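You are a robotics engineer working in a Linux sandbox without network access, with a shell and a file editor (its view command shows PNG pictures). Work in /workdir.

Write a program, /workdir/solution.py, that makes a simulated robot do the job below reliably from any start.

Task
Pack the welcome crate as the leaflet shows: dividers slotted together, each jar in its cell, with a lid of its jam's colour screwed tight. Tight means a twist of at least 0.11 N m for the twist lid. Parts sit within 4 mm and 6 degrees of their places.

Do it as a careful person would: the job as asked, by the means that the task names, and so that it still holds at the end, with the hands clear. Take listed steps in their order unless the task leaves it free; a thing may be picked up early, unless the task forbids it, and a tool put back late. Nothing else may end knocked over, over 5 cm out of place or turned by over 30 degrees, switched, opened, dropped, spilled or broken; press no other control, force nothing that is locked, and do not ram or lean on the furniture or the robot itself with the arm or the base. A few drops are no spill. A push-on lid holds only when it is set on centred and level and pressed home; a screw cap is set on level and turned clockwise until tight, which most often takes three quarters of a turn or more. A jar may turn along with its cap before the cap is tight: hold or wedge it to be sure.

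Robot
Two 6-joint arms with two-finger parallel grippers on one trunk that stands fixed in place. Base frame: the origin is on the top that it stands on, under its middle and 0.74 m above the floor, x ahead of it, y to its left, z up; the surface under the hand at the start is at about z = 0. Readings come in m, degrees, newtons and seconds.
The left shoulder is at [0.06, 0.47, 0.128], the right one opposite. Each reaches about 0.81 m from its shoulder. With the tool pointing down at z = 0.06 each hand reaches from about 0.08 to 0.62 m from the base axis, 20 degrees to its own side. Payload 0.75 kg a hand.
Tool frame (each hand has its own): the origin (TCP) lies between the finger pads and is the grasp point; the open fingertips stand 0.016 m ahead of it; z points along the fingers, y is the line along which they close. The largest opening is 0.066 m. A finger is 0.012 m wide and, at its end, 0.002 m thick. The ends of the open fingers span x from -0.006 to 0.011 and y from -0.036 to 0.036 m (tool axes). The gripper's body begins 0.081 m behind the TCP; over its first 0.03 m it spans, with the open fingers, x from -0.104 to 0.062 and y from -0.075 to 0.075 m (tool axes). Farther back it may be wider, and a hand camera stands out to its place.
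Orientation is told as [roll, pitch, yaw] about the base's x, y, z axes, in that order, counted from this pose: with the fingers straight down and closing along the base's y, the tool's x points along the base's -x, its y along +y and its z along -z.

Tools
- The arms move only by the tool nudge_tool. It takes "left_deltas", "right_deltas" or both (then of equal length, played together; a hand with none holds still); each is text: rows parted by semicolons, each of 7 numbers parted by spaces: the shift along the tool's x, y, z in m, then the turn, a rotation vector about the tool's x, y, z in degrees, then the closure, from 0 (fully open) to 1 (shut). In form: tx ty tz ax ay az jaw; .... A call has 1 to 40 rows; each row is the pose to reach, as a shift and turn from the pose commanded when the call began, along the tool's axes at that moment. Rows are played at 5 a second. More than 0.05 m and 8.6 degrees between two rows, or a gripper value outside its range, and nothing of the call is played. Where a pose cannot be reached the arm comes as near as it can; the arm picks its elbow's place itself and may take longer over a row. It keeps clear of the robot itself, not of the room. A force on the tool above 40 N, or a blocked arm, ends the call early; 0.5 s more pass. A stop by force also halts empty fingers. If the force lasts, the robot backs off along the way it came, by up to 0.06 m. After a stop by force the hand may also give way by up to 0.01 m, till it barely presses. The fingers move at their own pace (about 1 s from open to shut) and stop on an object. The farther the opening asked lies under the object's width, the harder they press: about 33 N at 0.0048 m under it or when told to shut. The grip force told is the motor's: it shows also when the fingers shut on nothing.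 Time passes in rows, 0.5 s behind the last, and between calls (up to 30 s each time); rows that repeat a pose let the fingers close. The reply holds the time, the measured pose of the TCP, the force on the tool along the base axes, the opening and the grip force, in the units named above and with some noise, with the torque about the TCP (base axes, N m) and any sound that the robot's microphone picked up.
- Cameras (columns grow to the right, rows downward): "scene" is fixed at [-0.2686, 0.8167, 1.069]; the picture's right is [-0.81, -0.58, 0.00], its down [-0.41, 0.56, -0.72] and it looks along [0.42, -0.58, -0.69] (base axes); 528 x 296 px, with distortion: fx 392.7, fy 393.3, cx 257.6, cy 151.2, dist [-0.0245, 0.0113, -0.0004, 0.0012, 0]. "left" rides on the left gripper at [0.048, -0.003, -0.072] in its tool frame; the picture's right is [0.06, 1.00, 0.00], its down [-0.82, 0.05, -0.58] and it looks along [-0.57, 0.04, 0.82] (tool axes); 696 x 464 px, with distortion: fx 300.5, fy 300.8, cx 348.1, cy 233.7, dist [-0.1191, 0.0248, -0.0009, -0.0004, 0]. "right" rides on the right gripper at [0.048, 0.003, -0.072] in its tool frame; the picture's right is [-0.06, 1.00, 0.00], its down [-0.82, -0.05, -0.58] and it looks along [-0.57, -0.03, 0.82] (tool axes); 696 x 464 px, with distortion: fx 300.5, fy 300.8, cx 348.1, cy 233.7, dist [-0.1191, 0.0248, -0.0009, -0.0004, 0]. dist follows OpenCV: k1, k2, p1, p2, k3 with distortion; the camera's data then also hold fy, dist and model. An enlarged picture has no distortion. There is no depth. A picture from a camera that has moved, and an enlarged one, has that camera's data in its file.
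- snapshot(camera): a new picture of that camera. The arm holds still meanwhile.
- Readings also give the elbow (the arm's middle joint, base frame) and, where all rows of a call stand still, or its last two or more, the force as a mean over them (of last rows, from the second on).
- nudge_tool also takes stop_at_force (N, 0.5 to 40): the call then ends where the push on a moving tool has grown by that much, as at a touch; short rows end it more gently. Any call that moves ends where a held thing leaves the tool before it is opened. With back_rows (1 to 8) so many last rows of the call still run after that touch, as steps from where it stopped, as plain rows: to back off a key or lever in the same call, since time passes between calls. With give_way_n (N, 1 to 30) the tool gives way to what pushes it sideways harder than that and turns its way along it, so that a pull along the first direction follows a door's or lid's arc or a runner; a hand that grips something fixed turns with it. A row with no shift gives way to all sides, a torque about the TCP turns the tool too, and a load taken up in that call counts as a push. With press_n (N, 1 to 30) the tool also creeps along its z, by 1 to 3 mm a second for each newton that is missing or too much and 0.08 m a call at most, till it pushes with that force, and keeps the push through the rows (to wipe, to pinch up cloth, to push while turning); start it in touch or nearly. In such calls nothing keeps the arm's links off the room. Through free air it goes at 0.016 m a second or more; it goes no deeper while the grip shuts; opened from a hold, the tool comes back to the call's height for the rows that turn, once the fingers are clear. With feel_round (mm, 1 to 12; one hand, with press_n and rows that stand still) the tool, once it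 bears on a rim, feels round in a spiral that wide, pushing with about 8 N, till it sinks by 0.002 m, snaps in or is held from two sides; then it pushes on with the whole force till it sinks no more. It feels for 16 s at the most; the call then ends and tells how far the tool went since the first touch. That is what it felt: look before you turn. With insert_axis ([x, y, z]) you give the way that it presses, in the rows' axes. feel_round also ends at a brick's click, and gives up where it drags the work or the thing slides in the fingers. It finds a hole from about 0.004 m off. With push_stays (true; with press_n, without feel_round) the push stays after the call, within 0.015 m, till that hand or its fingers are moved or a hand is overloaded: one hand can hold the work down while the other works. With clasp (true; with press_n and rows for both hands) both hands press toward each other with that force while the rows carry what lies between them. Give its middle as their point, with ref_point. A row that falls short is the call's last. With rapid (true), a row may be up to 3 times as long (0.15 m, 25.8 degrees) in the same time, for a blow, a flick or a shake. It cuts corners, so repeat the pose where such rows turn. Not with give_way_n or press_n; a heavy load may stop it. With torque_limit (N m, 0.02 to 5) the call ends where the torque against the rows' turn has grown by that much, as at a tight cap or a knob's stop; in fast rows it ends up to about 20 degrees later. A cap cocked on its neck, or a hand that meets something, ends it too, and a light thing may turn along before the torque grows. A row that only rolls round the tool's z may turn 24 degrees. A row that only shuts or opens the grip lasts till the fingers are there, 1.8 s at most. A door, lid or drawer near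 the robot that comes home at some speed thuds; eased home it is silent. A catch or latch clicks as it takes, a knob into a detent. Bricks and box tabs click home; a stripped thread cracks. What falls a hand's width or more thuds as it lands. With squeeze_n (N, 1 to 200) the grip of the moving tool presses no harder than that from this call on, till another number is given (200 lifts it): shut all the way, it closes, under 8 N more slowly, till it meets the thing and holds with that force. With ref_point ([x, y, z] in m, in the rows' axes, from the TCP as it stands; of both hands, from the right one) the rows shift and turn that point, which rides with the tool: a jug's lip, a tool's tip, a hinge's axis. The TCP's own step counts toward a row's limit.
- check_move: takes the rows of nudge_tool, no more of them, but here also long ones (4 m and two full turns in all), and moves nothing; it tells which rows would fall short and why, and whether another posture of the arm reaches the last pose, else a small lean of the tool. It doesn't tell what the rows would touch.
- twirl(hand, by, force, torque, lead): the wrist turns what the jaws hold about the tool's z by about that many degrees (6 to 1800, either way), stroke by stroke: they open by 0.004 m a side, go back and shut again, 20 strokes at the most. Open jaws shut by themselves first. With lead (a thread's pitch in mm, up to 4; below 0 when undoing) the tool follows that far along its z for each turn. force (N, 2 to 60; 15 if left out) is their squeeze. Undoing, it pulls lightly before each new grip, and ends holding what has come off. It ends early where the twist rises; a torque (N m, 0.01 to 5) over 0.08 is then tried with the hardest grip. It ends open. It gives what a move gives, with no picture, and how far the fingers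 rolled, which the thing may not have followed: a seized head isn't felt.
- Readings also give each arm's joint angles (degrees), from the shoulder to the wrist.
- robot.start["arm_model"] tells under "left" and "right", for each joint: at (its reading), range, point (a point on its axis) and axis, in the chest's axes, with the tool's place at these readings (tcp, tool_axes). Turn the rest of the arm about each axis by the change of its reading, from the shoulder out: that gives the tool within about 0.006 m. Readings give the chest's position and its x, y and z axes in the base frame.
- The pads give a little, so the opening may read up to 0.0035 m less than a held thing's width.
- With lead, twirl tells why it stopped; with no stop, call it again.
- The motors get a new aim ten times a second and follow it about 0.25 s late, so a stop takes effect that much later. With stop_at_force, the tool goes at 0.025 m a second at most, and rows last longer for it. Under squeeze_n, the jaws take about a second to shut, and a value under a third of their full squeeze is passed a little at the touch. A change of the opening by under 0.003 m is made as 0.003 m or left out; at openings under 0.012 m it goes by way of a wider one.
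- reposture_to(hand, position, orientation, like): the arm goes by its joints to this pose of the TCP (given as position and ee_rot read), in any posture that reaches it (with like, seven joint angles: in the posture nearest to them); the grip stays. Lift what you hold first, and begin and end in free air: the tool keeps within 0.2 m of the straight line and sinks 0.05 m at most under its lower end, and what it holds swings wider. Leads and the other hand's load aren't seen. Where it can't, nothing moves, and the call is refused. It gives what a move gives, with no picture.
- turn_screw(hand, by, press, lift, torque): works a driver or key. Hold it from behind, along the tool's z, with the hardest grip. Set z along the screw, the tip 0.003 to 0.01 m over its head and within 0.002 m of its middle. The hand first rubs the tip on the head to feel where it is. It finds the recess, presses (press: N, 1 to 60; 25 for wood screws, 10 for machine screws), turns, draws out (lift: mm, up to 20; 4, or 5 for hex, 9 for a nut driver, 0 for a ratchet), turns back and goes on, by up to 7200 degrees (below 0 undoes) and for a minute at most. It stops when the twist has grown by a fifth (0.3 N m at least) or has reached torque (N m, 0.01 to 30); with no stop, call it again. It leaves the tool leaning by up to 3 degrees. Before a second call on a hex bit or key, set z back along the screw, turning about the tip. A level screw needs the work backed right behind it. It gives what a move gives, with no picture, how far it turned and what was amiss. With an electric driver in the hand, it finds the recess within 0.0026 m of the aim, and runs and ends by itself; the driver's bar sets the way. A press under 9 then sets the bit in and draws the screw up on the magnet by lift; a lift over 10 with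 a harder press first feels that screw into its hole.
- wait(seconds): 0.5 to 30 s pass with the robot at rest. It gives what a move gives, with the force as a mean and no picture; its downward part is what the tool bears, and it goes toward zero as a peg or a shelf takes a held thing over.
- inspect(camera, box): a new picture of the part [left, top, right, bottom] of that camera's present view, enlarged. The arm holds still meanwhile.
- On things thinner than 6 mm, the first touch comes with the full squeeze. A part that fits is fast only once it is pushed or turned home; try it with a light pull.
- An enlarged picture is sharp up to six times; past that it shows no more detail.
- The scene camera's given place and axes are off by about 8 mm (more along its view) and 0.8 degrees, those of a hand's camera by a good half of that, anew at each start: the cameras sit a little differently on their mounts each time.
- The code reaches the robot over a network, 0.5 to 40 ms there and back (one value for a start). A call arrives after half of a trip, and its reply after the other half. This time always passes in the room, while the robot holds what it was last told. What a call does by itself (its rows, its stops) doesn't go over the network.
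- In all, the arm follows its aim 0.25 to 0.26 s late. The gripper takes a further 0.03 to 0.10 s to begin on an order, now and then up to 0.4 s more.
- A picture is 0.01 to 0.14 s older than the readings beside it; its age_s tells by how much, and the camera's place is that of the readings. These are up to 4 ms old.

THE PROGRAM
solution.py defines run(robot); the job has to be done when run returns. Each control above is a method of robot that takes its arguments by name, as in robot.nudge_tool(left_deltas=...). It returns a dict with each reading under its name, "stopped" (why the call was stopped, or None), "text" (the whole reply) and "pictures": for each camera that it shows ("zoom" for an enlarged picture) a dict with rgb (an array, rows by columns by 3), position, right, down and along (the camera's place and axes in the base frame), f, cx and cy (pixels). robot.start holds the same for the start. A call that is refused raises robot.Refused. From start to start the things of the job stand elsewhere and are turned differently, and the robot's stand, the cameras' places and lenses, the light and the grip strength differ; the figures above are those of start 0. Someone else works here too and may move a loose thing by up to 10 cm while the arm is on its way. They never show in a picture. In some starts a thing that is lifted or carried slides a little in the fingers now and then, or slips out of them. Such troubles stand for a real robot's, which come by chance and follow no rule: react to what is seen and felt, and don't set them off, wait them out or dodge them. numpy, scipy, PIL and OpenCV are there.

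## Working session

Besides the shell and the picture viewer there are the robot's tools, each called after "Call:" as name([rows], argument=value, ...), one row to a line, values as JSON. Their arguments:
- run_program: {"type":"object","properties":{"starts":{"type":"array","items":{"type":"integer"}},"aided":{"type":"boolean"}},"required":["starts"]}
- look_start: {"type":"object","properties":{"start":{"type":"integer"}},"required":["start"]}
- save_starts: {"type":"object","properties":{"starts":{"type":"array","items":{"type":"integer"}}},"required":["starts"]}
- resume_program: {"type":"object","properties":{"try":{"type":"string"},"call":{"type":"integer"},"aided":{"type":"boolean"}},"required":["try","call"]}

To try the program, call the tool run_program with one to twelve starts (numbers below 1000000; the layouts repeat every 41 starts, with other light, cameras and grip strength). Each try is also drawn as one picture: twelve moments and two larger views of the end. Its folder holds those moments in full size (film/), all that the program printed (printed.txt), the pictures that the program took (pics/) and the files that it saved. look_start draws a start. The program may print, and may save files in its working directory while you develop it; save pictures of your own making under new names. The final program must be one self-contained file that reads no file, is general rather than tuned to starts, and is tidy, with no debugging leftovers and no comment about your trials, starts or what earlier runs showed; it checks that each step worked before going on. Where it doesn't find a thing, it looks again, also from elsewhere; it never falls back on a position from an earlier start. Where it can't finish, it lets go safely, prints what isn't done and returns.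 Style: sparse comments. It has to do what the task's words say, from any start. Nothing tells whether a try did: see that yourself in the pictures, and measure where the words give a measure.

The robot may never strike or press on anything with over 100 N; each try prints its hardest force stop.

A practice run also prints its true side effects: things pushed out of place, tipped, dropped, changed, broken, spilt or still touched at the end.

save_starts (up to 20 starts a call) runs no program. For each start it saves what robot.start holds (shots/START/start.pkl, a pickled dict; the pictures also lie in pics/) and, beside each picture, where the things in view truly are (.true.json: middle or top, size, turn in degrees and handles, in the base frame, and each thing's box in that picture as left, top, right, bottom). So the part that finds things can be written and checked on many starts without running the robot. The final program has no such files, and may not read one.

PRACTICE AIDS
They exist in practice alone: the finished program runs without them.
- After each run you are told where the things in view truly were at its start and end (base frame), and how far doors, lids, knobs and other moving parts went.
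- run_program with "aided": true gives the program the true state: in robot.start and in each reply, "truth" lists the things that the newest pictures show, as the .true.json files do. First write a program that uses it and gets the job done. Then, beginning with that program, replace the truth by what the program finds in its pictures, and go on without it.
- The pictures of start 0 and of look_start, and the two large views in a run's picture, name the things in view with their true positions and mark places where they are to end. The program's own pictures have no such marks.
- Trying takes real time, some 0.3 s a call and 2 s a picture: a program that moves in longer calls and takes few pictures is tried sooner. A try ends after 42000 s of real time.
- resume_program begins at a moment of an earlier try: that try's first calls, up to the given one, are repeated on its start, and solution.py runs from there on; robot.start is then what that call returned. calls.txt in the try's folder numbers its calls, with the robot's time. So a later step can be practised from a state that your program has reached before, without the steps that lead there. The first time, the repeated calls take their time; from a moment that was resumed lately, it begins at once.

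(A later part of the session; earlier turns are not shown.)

```bash
cd /workdir && ls && ls runs | tail -30 && wc -l src/*
```

```text
bak
dev
pics
runs
shots
solution.py
src
start0
view
027_start4
028_start38
029_start4
030_start38
031_start18
032_start0
032_start25
032_start27
032_start28
032_start3
032_start30
032_start31
032_start33
032_start34
032_start35
032_start39
032_start9
033_start30
034_start42
034_start43
034_start46
034_start47
034_start48
034_start49
034_start51
034_start52
034_start53
034_start65
034_start71
034_start79
   113 src/00_head.py
   303 src/10_arm.py
   127 src/20_view.py
   229 src/30_shapes.py
   169 src/40_finding.py
   124 src/50_world.py
   126 src/55_room.py
   254 src/60_worker.py
   256 src/65_plan.py
   409 src/70_handling.py
   162 src/80_packer.py
  2272 total
```

```bash
cd /workdir && cat src/00_head* src/10_arm* src/20_view*
```

```text
"""Pack the welcome crate: dividers, jars by colour, then lids screwed tight.

The hand cameras calibrate the arms on the things they see, and every grasp and
insertion is aimed from a fresh picture and checked afterwards.
"""
from contextlib import suppress
from copy import copy
from itertools import permutations, product

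import cv2
import numpy as np
from scipy.spatial.transform import Rotation

MM = 1e-3
DEG = np.pi / 180
EX, EY, EZ = np.eye(3)


# ---------------------------------------------------------------- geometry

def turn(vector):
    return cv2.Rodrigues(np.asarray(vector, float))[0]


def turn_vector(R):
    axis = np.array([R[2, 1] - R[1, 2], R[0, 2] - R[2, 0], R[1, 0] - R[0, 1]]) / 2
    sine, cosine = norm(axis), (np.trace(R) - 1) / 2
    if cosine < -0.9:
        return Rotation.from_matrix(R).as_rotvec()
    return axis * (np.arctan2(sine, cosine) / sine if sine > 1e-12 else 1)


def rx(a):
    c, s = np.cos(a), np.sin(a)
    return np.array([[1, 0, 0], [0, c, -s], [0, s, c]])


def ry(a):
    c, s = np.cos(a), np.sin(a)
    return np.array([[c, 0, s], [0, 1, 0], [-s, 0, c]])


def rz(a):
    c, s = np.cos(a), np.sin(a)
    return np.array([[c, -s, 0], [s, c, 0], [0, 0, 1]])


def pose(p=(0, 0, 0), R=np.eye(3)):
    T = np.eye(4)
    T[:3, :3], T[:3, 3] = R, p
    return T


def flat(x, y, yaw=0.0, z=0.0):
    return pose((x, y, z), rz(yaw))


def inverse(T):
    return pose(-T[:3, :3].T @ T[:3, 3], T[:3, :3].T)


def apply(T, points):
    return np.asarray(points) @ T[:3, :3].T + T[:3, 3]


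def shifted(T, step):
    return pose(T[:3, 3] + step, T[:3, :3])


def raised(T, height):
    return shifted(T, EZ * height)


def backed(T, distance):
    return shifted(T, -T[:3, 2] * distance)


def nudged(T, twist):
    """T shifted by twist[:3] and turned about its own origin by twist[3:]."""
    return pose(T[:3, 3] + twist[:3], turn(twist[3:]) @ T[:3, :3])


def difference(A, B):
    """The twist that takes B to A."""
    return np.r_[A[:3, 3] - B[:3, 3], turn_vector(A[:3, :3] @ B[:3, :3].T)]


def wrap(angle, period=2 * np.pi):
    return (angle + period / 2) % period - period / 2


def yaw_of(T):
    return np.arctan2(T[1, 0] - T[0, 1], T[0, 0] + T[1, 1])


def tilt_of(T):
    return np.arccos(np.clip(T[2, 2], -1, 1))


def norm(v):
    return np.linalg.norm(v, axis=-1)


def unit(v):
    return v / (norm(v)[..., None] + 1e-12)


def apart(A, B):
    return norm(A[:2, 3] - B[:2, 3])


def corners(low, high):
    return np.array(list(product(*zip(low, high))), float)


# ---------------------------------------------------------------- arms

UPPER_ARM, UPPER_BEND = np.hypot(0.05955, 0.3), np.arctan2(0.05955, 0.3)
FOREARM, HAND, STRETCH = 0.3, 0.1998, 0.601
TOOL = np.array([[0, 0, 1.], [0, 1, 0], [-1, 0, 0]])
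DOWN = np.diag([-1., 1, -1])
JOINT_LOW = np.array([-170, -98, 24, -120, 12, -168]) * DEG
JOINT_HIGH = np.array([170, 66, 172, 120, 121, 168]) * DEG
STIFFNESS = np.array([80, 130, 225, 65, 72, 12.])
STILL = np.array([.04, .06, .05, .1, .1, .1]) * DEG
OPEN = 0.066
TIP = 0.016

# Calibration of an arm: joint offsets, sag of shoulder and elbow, shift of the base,
# the camera's shift and turn on the hand, and the tilt of the base.
OFFSET, SAG, BASE, MOUNT, TILT = slice(0, 6), slice(6, 8), slice(8, 11), slice(11, 17), slice(17, 19)
CALIBRATION_SPREAD = np.r_[np.array([1, .4, .5, 3, 1.5, 3, .4, .6]) * DEG, [1.5 * MM, 1.5 * MM, 1 * MM],
                           [5 * MM] * 3, [0.4 * DEG] * 3, [0.35 * DEG] * 2]


class Trouble(Exception):
    """A step did not work out."""


class Slipped(Trouble):
    """What the hand held has left it."""


def hand_down(yaw, lean=0.0):
    """Tool axes with the fingers down, leaning by a turn about their closing line."""
    return rz(yaw) @ ry(-lean) @ DOWN


def line(start, goal, step=0.025):
    twist = difference(goal, start)
    count = int(max(norm(twist[:3]) / step, norm(twist[3:]) / (6 * DEG)) + 0.98)
    return [nudged(start, twist * k / count) for k in range(1, count + 1)] or [goal]


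def yaw_and_swing(R):
    yaw = yaw_of(R @ DOWN)
    return yaw, turn_vector(rz(-yaw) @ R @ DOWN)


class Arm:
    """One arm. Poses are true ones; joint angles are as the motors read them."""

    def __init__(self, link, name):
        self.link, self.name = link, name
        self.side = 1 if name == "right" else -1
        self.shoulder = np.add(link.start["arm_model"][name]["point"][1],
                               link.start["chest position"])
        self.calibration = np.zeros(len(CALIBRATION_SPREAD))
        self.mount = inverse(self.reading()) @ camera_pose(link.start["pictures"][name])
        self.aim, self.adrift = self.reading(), True
        self.jaw = 0.0
        self.empty()

    def empty(self):
        self.held_width, self.load, self.carried = 0.0, 0.0, np.zeros((0, 3))

    def chain(self, q):
        heading = rz(q[0])
        elbow = self.shoulder + heading @ ry(q[1] + UPPER_BEND)[:, 2] * UPPER_ARM
        forearm = heading @ ry(q[1] + q[2] - np.pi / 2)
        wrist = elbow + forearm[:, 0] * FOREARM
        R = forearm @ rx(q[3]) @ ry(q[4]) @ rx(q[5]) @ TOOL
        return elbow, wrist, pose(wrist + R[:, 2] * HAND, R)

    def forward(self, q):
        return self.chain(q)[2]

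    def backward(self, T):
        w = T[:3, 3] - T[:3, 2] * HAND - self.shoulder
        heading, r = np.arctan2(w[1], w[0]), np.hypot(w[0], w[1])
        d = np.hypot(r, w[2])
        c = np.clip((UPPER_ARM ** 2 + d * d - FOREARM ** 2) / (2 * UPPER_ARM * d), -1, 1)
        upper = np.pi / 2 - np.arctan2(w[2], r) - np.arccos(c)
        pitch = np.arctan2(UPPER_ARM * np.cos(upper) - w[2], r - UPPER_ARM * np.sin(upper))
        M = (rz(heading) @ ry(pitch)).T @ T[:3, :3] @ TOOL.T
        return np.array([heading, upper - UPPER_BEND, pitch + np.pi / 2 - upper + UPPER_BEND,
                         np.arctan2(M[1, 0], -M[2, 0]), np.arccos(np.clip(M[0, 0], -1, 1)),
                         np.arctan2(M[0, 1], M[0, 2])])

    def jacobian(self, q):
        T = self.forward(q)
        return np.array([difference(self.forward(q + d), T) / 1e-6 for d in np.eye(6) * 1e-6]).T

    def joint_error(self, q, calibration):
        fore = np.sin(q[1] + q[2])
        upper = np.sin(q[1] + UPPER_BEND)
        error = calibration[OFFSET].copy()
        error[1:3] += calibration[SAG] * [0.55 * upper + 0.45 * fore - 0.7, fore - 0.9]
        return error

    def footing(self, calibration):
        """The move from where the base is said to be to where it is."""
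        foot, R = self.shoulder * [1, 1, 0], turn([*calibration[TILT], 0])
        return pose(foot - R @ foot + calibration[BASE], R)

    def hand_at(self, q, calibration=None):
        c = self.calibration if calibration is None else calibration
        return self.footing(c) @ self.forward(q + self.joint_error(q, c))

    def camera_on_hand(self, calibration=None):
        return nudged(self.mount, (self.calibration if calibration is None else calibration)[MOUNT])

    def camera_at(self, q, calibration=None):
        return self.hand_at(q, calibration) @ self.camera_on_hand(calibration)

    def camera_slope(self, q):
        """How the camera's pose at q follows each entry of the calibration."""
        camera = self.camera_at(q)
        return np.array([difference(self.camera_at(q, self.calibration + d), camera) / 1e-6
                         for d in np.eye(len(self.calibration)) * 1e-6]).T

    def joints_for(self, T):
        q = self.backward(inverse(self.footing(self.calibration)) @ T)
        return q - self.joint_error(q, self.calibration)

    def margin(self, T):
        """The least angle that any joint has left at T; negative when out of reach."""
        q = self.joints_for(T)
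        return min((q - JOINT_LOW).min(), (JOINT_HIGH - q).min())

    def slack(self, wrists):
        return STRETCH - norm(wrists - self.shoulder)

    def within_reach(self, T, spare=2 * MM):
        """T, drawn toward the shoulder as far as it takes to reach it."""
        inward = -rz(self.heading(T[:3, 3]))[:, 0]
        for step in np.arange(0, 0.25, 0.003):
            if self.slack(backed(T, HAND)[:3, 3] + inward * step) > spare:
                return shifted(T, inward * step)
        return T

    def rising(self, T, height):
        return [self.within_reach(P) for P in line(T, raised(T, max(height, 0)), 0.02)]

    def heading(self, point):
        return np.arctan2(point[1] - self.shoulder[1], point[0] - self.shoulder[0])

    def value(self, key):
        return self.link.last[f"{self.name}_{key}"]

    def reading(self):
        R = Rotation.from_euler("xyz", self.value("ee_rot"), degrees=True).as_matrix()
        return pose(self.value("position"), R @ DOWN)

    @property
    def q(self):
        return self.backward(self.reading())

    @property
    def hand(self):
        return self.hand_at(self.q)

    @property
    def width(self):
        return self.value("grip_width")

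    def yield_under(self, q, force):
        """How far the joints' aims must lead for the hand to push with this force."""
        return self.jacobian(q)[:3].T @ force / STIFFNESS

    def aim_for(self, q, step, force=None):
        """The aim that brings the joints to q against friction, after the given step."""
        reach = norm((self.forward(q)[:3, 3] - self.shoulder)[:2])
        rising = np.array([-.15, .15, -.15, -.25, -.25, -.2]) * DEG
        falling = np.array([.17, .3 + 4.8 * reach, .8, .25, .25, .25]) * DEG
        aim = q - (rising + falling) / 2 + (falling - rising) / 2 * np.tanh(step / STILL / 2)
        force = EZ * self.load + (0 if force is None else force)
        return aim + self.yield_under(q, force) if force.any() else aim

    def resync(self):
        """Go by the joints to about the present pose, which makes the commanded pose known."""
        q = self.joints_for(self.within_reach(self.hand, 0.025))
        aim = self.forward(self.aim_for(q, q - self.q))
        like = np.insert(self.backward(aim) / DEG * [self.side, 1, 1, self.side, 1, self.side], 2, 0)
        angles = Rotation.from_matrix(aim[:3, :3] @ DOWN).as_euler("xyz", degrees=True)
        self.link.call("reposture_to", hand=self.name, position=aim[:3, 3].tolist(),
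                       orientation=angles.tolist(), like=like.tolist())
        self.aim, self.adrift = aim, False

    def rows(self, poses):
        steps = [inverse(self.aim) @ T for T in poses]
        rows = [[*S[:3, 3], *turn_vector(S[:3, :3]) / DEG, self.jaw] for S in steps]
        return {f"{self.name}_deltas": ";".join(" ".join(f"{x:.6f}" for x in row) for row in rows)}

    def may_follow(self, poses):
        """Whether the robot would let the hand go this way."""
        poses = [self.forward(self.joints_for(T)) for T in poses[::-1 - len(poses) // 40][::-1]]
        return "would fall short" not in self.link.call("check_move", **self.rows(poses))["text"]

    def play(self, aims, **options):
        """Send the joints through these aims, a row for each. False if that was cut short."""
        poses, before = [], self.backward(self.aim)
        for aim in aims:
            step = difference(self.forward(aim), self.forward(before))
            count = int(max(norm(step[:3]) / 0.044, norm(step[3:]) / (7.8 * DEG))) + 1
            poses += [self.forward(before + (aim - before) * k / count) for k in range(1, count + 1)]
            before = aim
        for first in range(0, len(poses), 40):
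            part = poses[first:first + 40]
            reply = self.link.call("nudge_tool", **self.rows(part), **options)
            cut_short = bool(reply["stopped"]) or "hand out of reach" in reply["text"]
            if cut_short:
                note("CUT", [l for l in reply["text"].split("\n") if "stopped" in l or "of reach" in l], self.hand[:3, 3] * 1e3)  #D
            self.aim = self.forward(self.aim_for(self.q, np.zeros(6))) if cut_short else part[-1]
            self.adrift |= cut_short
            if self.width < self.held_width * 0.6:
                self.empty()
                raise Slipped("it slipped out of the fingers")
            if cut_short:
                return False
        return True

    def follow(self, poses, force=None, **options):
        aims, before = [], self.q
        for T in poses:
            q = self.joints_for(T)
            aims.append(self.aim_for(q, q - before, force))
            before = q
        return self.play(aims, **options)

    def press(self, poses, force):
        """Follow the poses while bearing down with this force, turning clockwise if at all."""
        aims = []
        for q in map(self.joints_for, poses):
            step = np.linalg.solve(self.jacobian(q), [0, 0, -2 * MM, 0, 0, -DEG])
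            aims.append(self.aim_for(q, step, -EZ * force))
        return self.play(aims)

    def twist(self):
        """The clockwise torque of the wrist, from its reading and from how far it trails."""
        lag = self.backward(self.aim)[5] - self.q[5]
        return (self.value("ft_torque")[2] + lag * STIFFNESS[5]) / 2

    def arc(self, start, goal):
        """Poses from start to goal, swinging round the shoulder."""
        def polar(T):
            heading = self.heading(T[:3, 3])
            yaw, swing = yaw_and_swing(T[:3, :3])
            roll = self.joints_for(T)[5]
            return np.r_[heading, norm((T[:3, 3] - self.shoulder)[:2]), T[2, 3],
                         wrap(yaw - heading + roll) - roll, swing]
        a, b = polar(start), polar(goal)
        d = np.abs(b - a)
        count = int(max(np.hypot(d[0] * max(a[1], b[1]), norm(d[1:3])) / 0.03,
                        (abs(b[0] + b[3] - a[0] - a[3]) + norm(d[4:])) / (7 * DEG),
                        d[3] / (10 * DEG))) + 1
        poses = []
        for t in np.arange(1, count + 3) / (count + 2):
            v = a + (b - a) * (0.6 * t + 0.2 * (1 - np.cos(np.pi * t)))
            place = self.shoulder * [1, 1, 0] + rz(v[0]) @ [v[1], 0, v[2]]
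            poses.append(pose(place, rz(v[0] + v[3]) @ turn(v[4:]) @ DOWN))
        return poses

    def settle(self, goal, across=0.6 * MM, upright=1.0 * MM, tries=6):
        """Correct until the hand is at goal; a joint that stays short gets more lead."""
        target, lead, before = self.joints_for(goal), np.zeros(6), np.zeros(6)
        for _ in range(tries):
            error, step = difference(goal, self.hand), target - self.q
            if norm(error[:2]) < across and abs(error[2]) < upright and norm(error[3:]) < 0.5 * DEG:
                break
            lead, before = np.where(step * before > 0, np.clip(lead + step, -DEG, DEG), 0), step
            if not self.play([self.aim_for(target, step) + lead] * 2):
                break
        return difference(goal, self.hand)[:3]

    def grip(self, opening, **options):
        """Open or shut the fingers, the hand resting where it is."""
        self.jaw = float(np.clip(1 - opening / OPEN, 0, 1))
        self.play([self.aim_for(self.q, np.zeros(6))] * 5, **options)
        for _ in range(4):
            before = self.width
            self.link.call("wait", seconds=0.5)
            if abs(self.width - before) < 0.3 * MM:
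                break


class Link:
    """The robot, with its latest readings kept."""

    def __init__(self, robot):
        self.robot, self.start, self.last = robot, robot.start, robot.start

    def call(self, name, **arguments):
        try:
            reply = getattr(self.robot, name)(**arguments)
        except self.robot.Refused as refusal:
            raise Trouble(f"{name} was refused: {refusal}") from None
        if "left_position" in reply:
            self.last = reply
        return reply


def camera_pose(picture):
    axes = np.array([picture["right"], picture["down"], picture["along"]], float).T
    u, _, v = np.linalg.svd(axes)
    return pose(picture["position"], u @ v)


# ---------------------------------------------------------------- pictures

# Cross sections of a finger: z, x from, x to, and y from, y to beyond the half opening.
FINGER = np.array([[16, -1.7, 8.35, 0, 2.3], [0, -6.9, 11.3, 1.5, 9.5], [-20, -20, 15, 3, 21],
                   [-38, -27, 23, 4, 28], [-50, -30, 30, 5, 32], [-62, -29, 28, 5, 32],
                   [-80, -25, 24, 5, 32]]) * MM


# Hue from, hue to, least saturation, least brightness, and a typical colour.
COLOURS = {"table": (195, 235, .2, .12, (60, 100, 150)),
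           "damson": (245, 315, .3, .08, (125, 60, 175)),
           "gooseberry": (56, 172, .26, .12, (50, 150, 70)),
           "marmalade": (8, 46, .45, .3, (225, 125, 40)),
           "wood": (12, 52, .14, .18, (190, 160, 110)),
           "brown": (8, 34, .35, .13, (130, 80, 40))}
JAMS = ("damson", "gooseberry", "marmalade")


def ramp(x, middle, width):
    return np.clip((x - middle) / width + 0.5, 0, 1)


def finger_sections(opening):
    return np.array([[[(x, side * (opening / 2 + y), z) for x in (x0, x1) for y in (y0, y1)]
                      for z, x0, x1, y0, y1 in FINGER] for side in (1, -1)])


class View:
    """A picture with its camera. A hand camera's pose follows its arm's calibration."""

    def __init__(self, picture, arm=None):
        self.picture, self.rgb = picture, np.ascontiguousarray(picture["rgb"])
        self.size = np.array(self.rgb.shape[1::-1])
        self.focal = np.array([picture["f"], picture.get("fy", picture["f"])], float)
        self.centre = np.array([picture["cx"], picture["cy"]], float)
        self.dist = np.array(picture.get("dist", [0] * 5), float)
        self.arm, self.camera = arm, camera_pose(picture)
        self.smooth = cv2.GaussianBlur(self.rgb.astype(np.float32), (0, 0), 0.7)
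        self.open = np.ones(self.rgb.shape[:2], np.uint8)
        self.hsv = cv2.cvtColor(self.smooth / 255, cv2.COLOR_RGB2HSV)
        if arm:
            self.q, self.opening, self.carried = arm.q, arm.width, arm.carried
            self.refresh()

    def refresh(self):
        self.camera = self.arm.camera_at(self.q)
        self.hand = self.arm.hand_at(self.q)
        hidden = np.zeros_like(self.open)
        for finger in finger_sections(self.opening):
            for k in range(len(finger) - 1):
                self.fill(hidden, apply(self.hand, finger[k:k + 2].reshape(-1, 3)))
        for side in (1, -1):
            base = corners((-0.02, self.opening / 2 + 0.012, -0.08), (0.017, self.opening / 2 + 0.056, -0.042))
            self.fill(hidden, apply(self.hand, base * [1, side, 1]))
        self.open = 1 - cv2.dilate(hidden, np.ones((7, 7), np.uint8))
        if len(self.carried):
            self.fill(hidden, apply(self.hand, self.carried))
        self.clear = self.open * (1 - cv2.dilate(hidden, np.ones((25, 25), np.uint8))) if len(self.carried) else self.open

    def moved_to(self, hand):
        """The same camera on a hand at another pose, to tell what it would show."""
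        view = copy(self)
        view.camera = hand @ self.arm.camera_on_hand()
        return view

    @property
    def eye(self):
        return self.camera[:3, 3]

    def pixels(self, points):
        c = (np.asarray(points) - self.eye) @ self.camera[:3, :3]
        n = c[..., :2] / np.maximum(c[..., 2:], 1e-3)
        x, y = n[..., 0], n[..., 1]
        r2 = np.minimum(x * x + y * y, 4)
        k1, k2, p1, p2, k3 = self.dist
        skew = np.stack([2 * p1 * x * y + p2 * (r2 + 2 * x * x),
                         p1 * (r2 + 2 * y * y) + 2 * p2 * x * y], -1)
        return (n * (1 + r2 * (k1 + r2 * (k2 + r2 * k3)))[..., None] + skew) * self.focal + self.centre

    def rays(self, pixels):
        n = ((np.asarray(pixels, float) - self.centre) / self.focal).reshape(-1, 1, 2)
        n = cv2.undistortPointsIter(n, np.eye(3), self.dist, None, None, (3, 30, 1e-9))[:, 0]
        return np.c_[n, np.ones(len(n))] @ self.camera[:3, :3].T

    def on_plane(self, pixels, z):
        d = self.rays(pixels)
        return self.eye + d * ((z - self.eye[2]) / np.minimum(d[:, 2], -1e-3))[:, None]

    def at(self, image, pixels):
        """The image at these pixels, zero outside."""
        q = np.clip(pixels, -1e4, 1e4).astype(np.float32)
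        grid = q.reshape(-1, q.shape[-2], 2)
        values = cv2.remap(image, grid, None, cv2.INTER_LINEAR)
        return values.reshape(q.shape[:-1] + image.shape[2:])

    def shows(self, points, mask=None):
        return self.at(self.open if mask is None else mask, self.pixels(points)) > 0

    def fill(self, image, points, value=1):
        hull = cv2.convexHull(np.clip(self.pixels(points) * 16, -1e6, 1e6).astype(np.int32))
        return cv2.fillConvexPoly(image, hull, value, shift=4)

    def likeness(self, name, pixels=None):
        """How well the picture has the named look, from 0 to 1."""
        hsv = self.hsv if pixels is None else self.at(self.hsv, pixels)
        hue, saturation, value = np.moveaxis(hsv, -1, 0)
        if name == "glass":
            return ramp(-saturation, -0.36, 0.2) * ramp(value, 0.3, 0.15)
        if name.startswith("not "):
            return 1 - self.likeness(name[4:], pixels)
        low, high, least, darkest, _ = COLOURS[name]
        return (ramp(hue, low, 6) * ramp(-hue, -high, 6) * ramp(saturation, least, 0.12)
                * ramp(value, darkest, 0.08))

    def contrast(self, name, pixels):
        """A measure, linear in the picture, that steps up where the named thing begins."""
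        rgb = self.at(self.smooth, pixels)
        if name == "rim":
            return -rgb.min(-1)
        if name == "dark":
            return -rgb.mean(-1)
        if name == "ruddy":
            return rgb[..., 0] - 0.6 * rgb[..., 1]
        table, colour = unit(np.array(COLOURS["table"][4])), np.array(COLOURS[name][4])
        return rgb @ unit(colour - table * (colour @ table))
```

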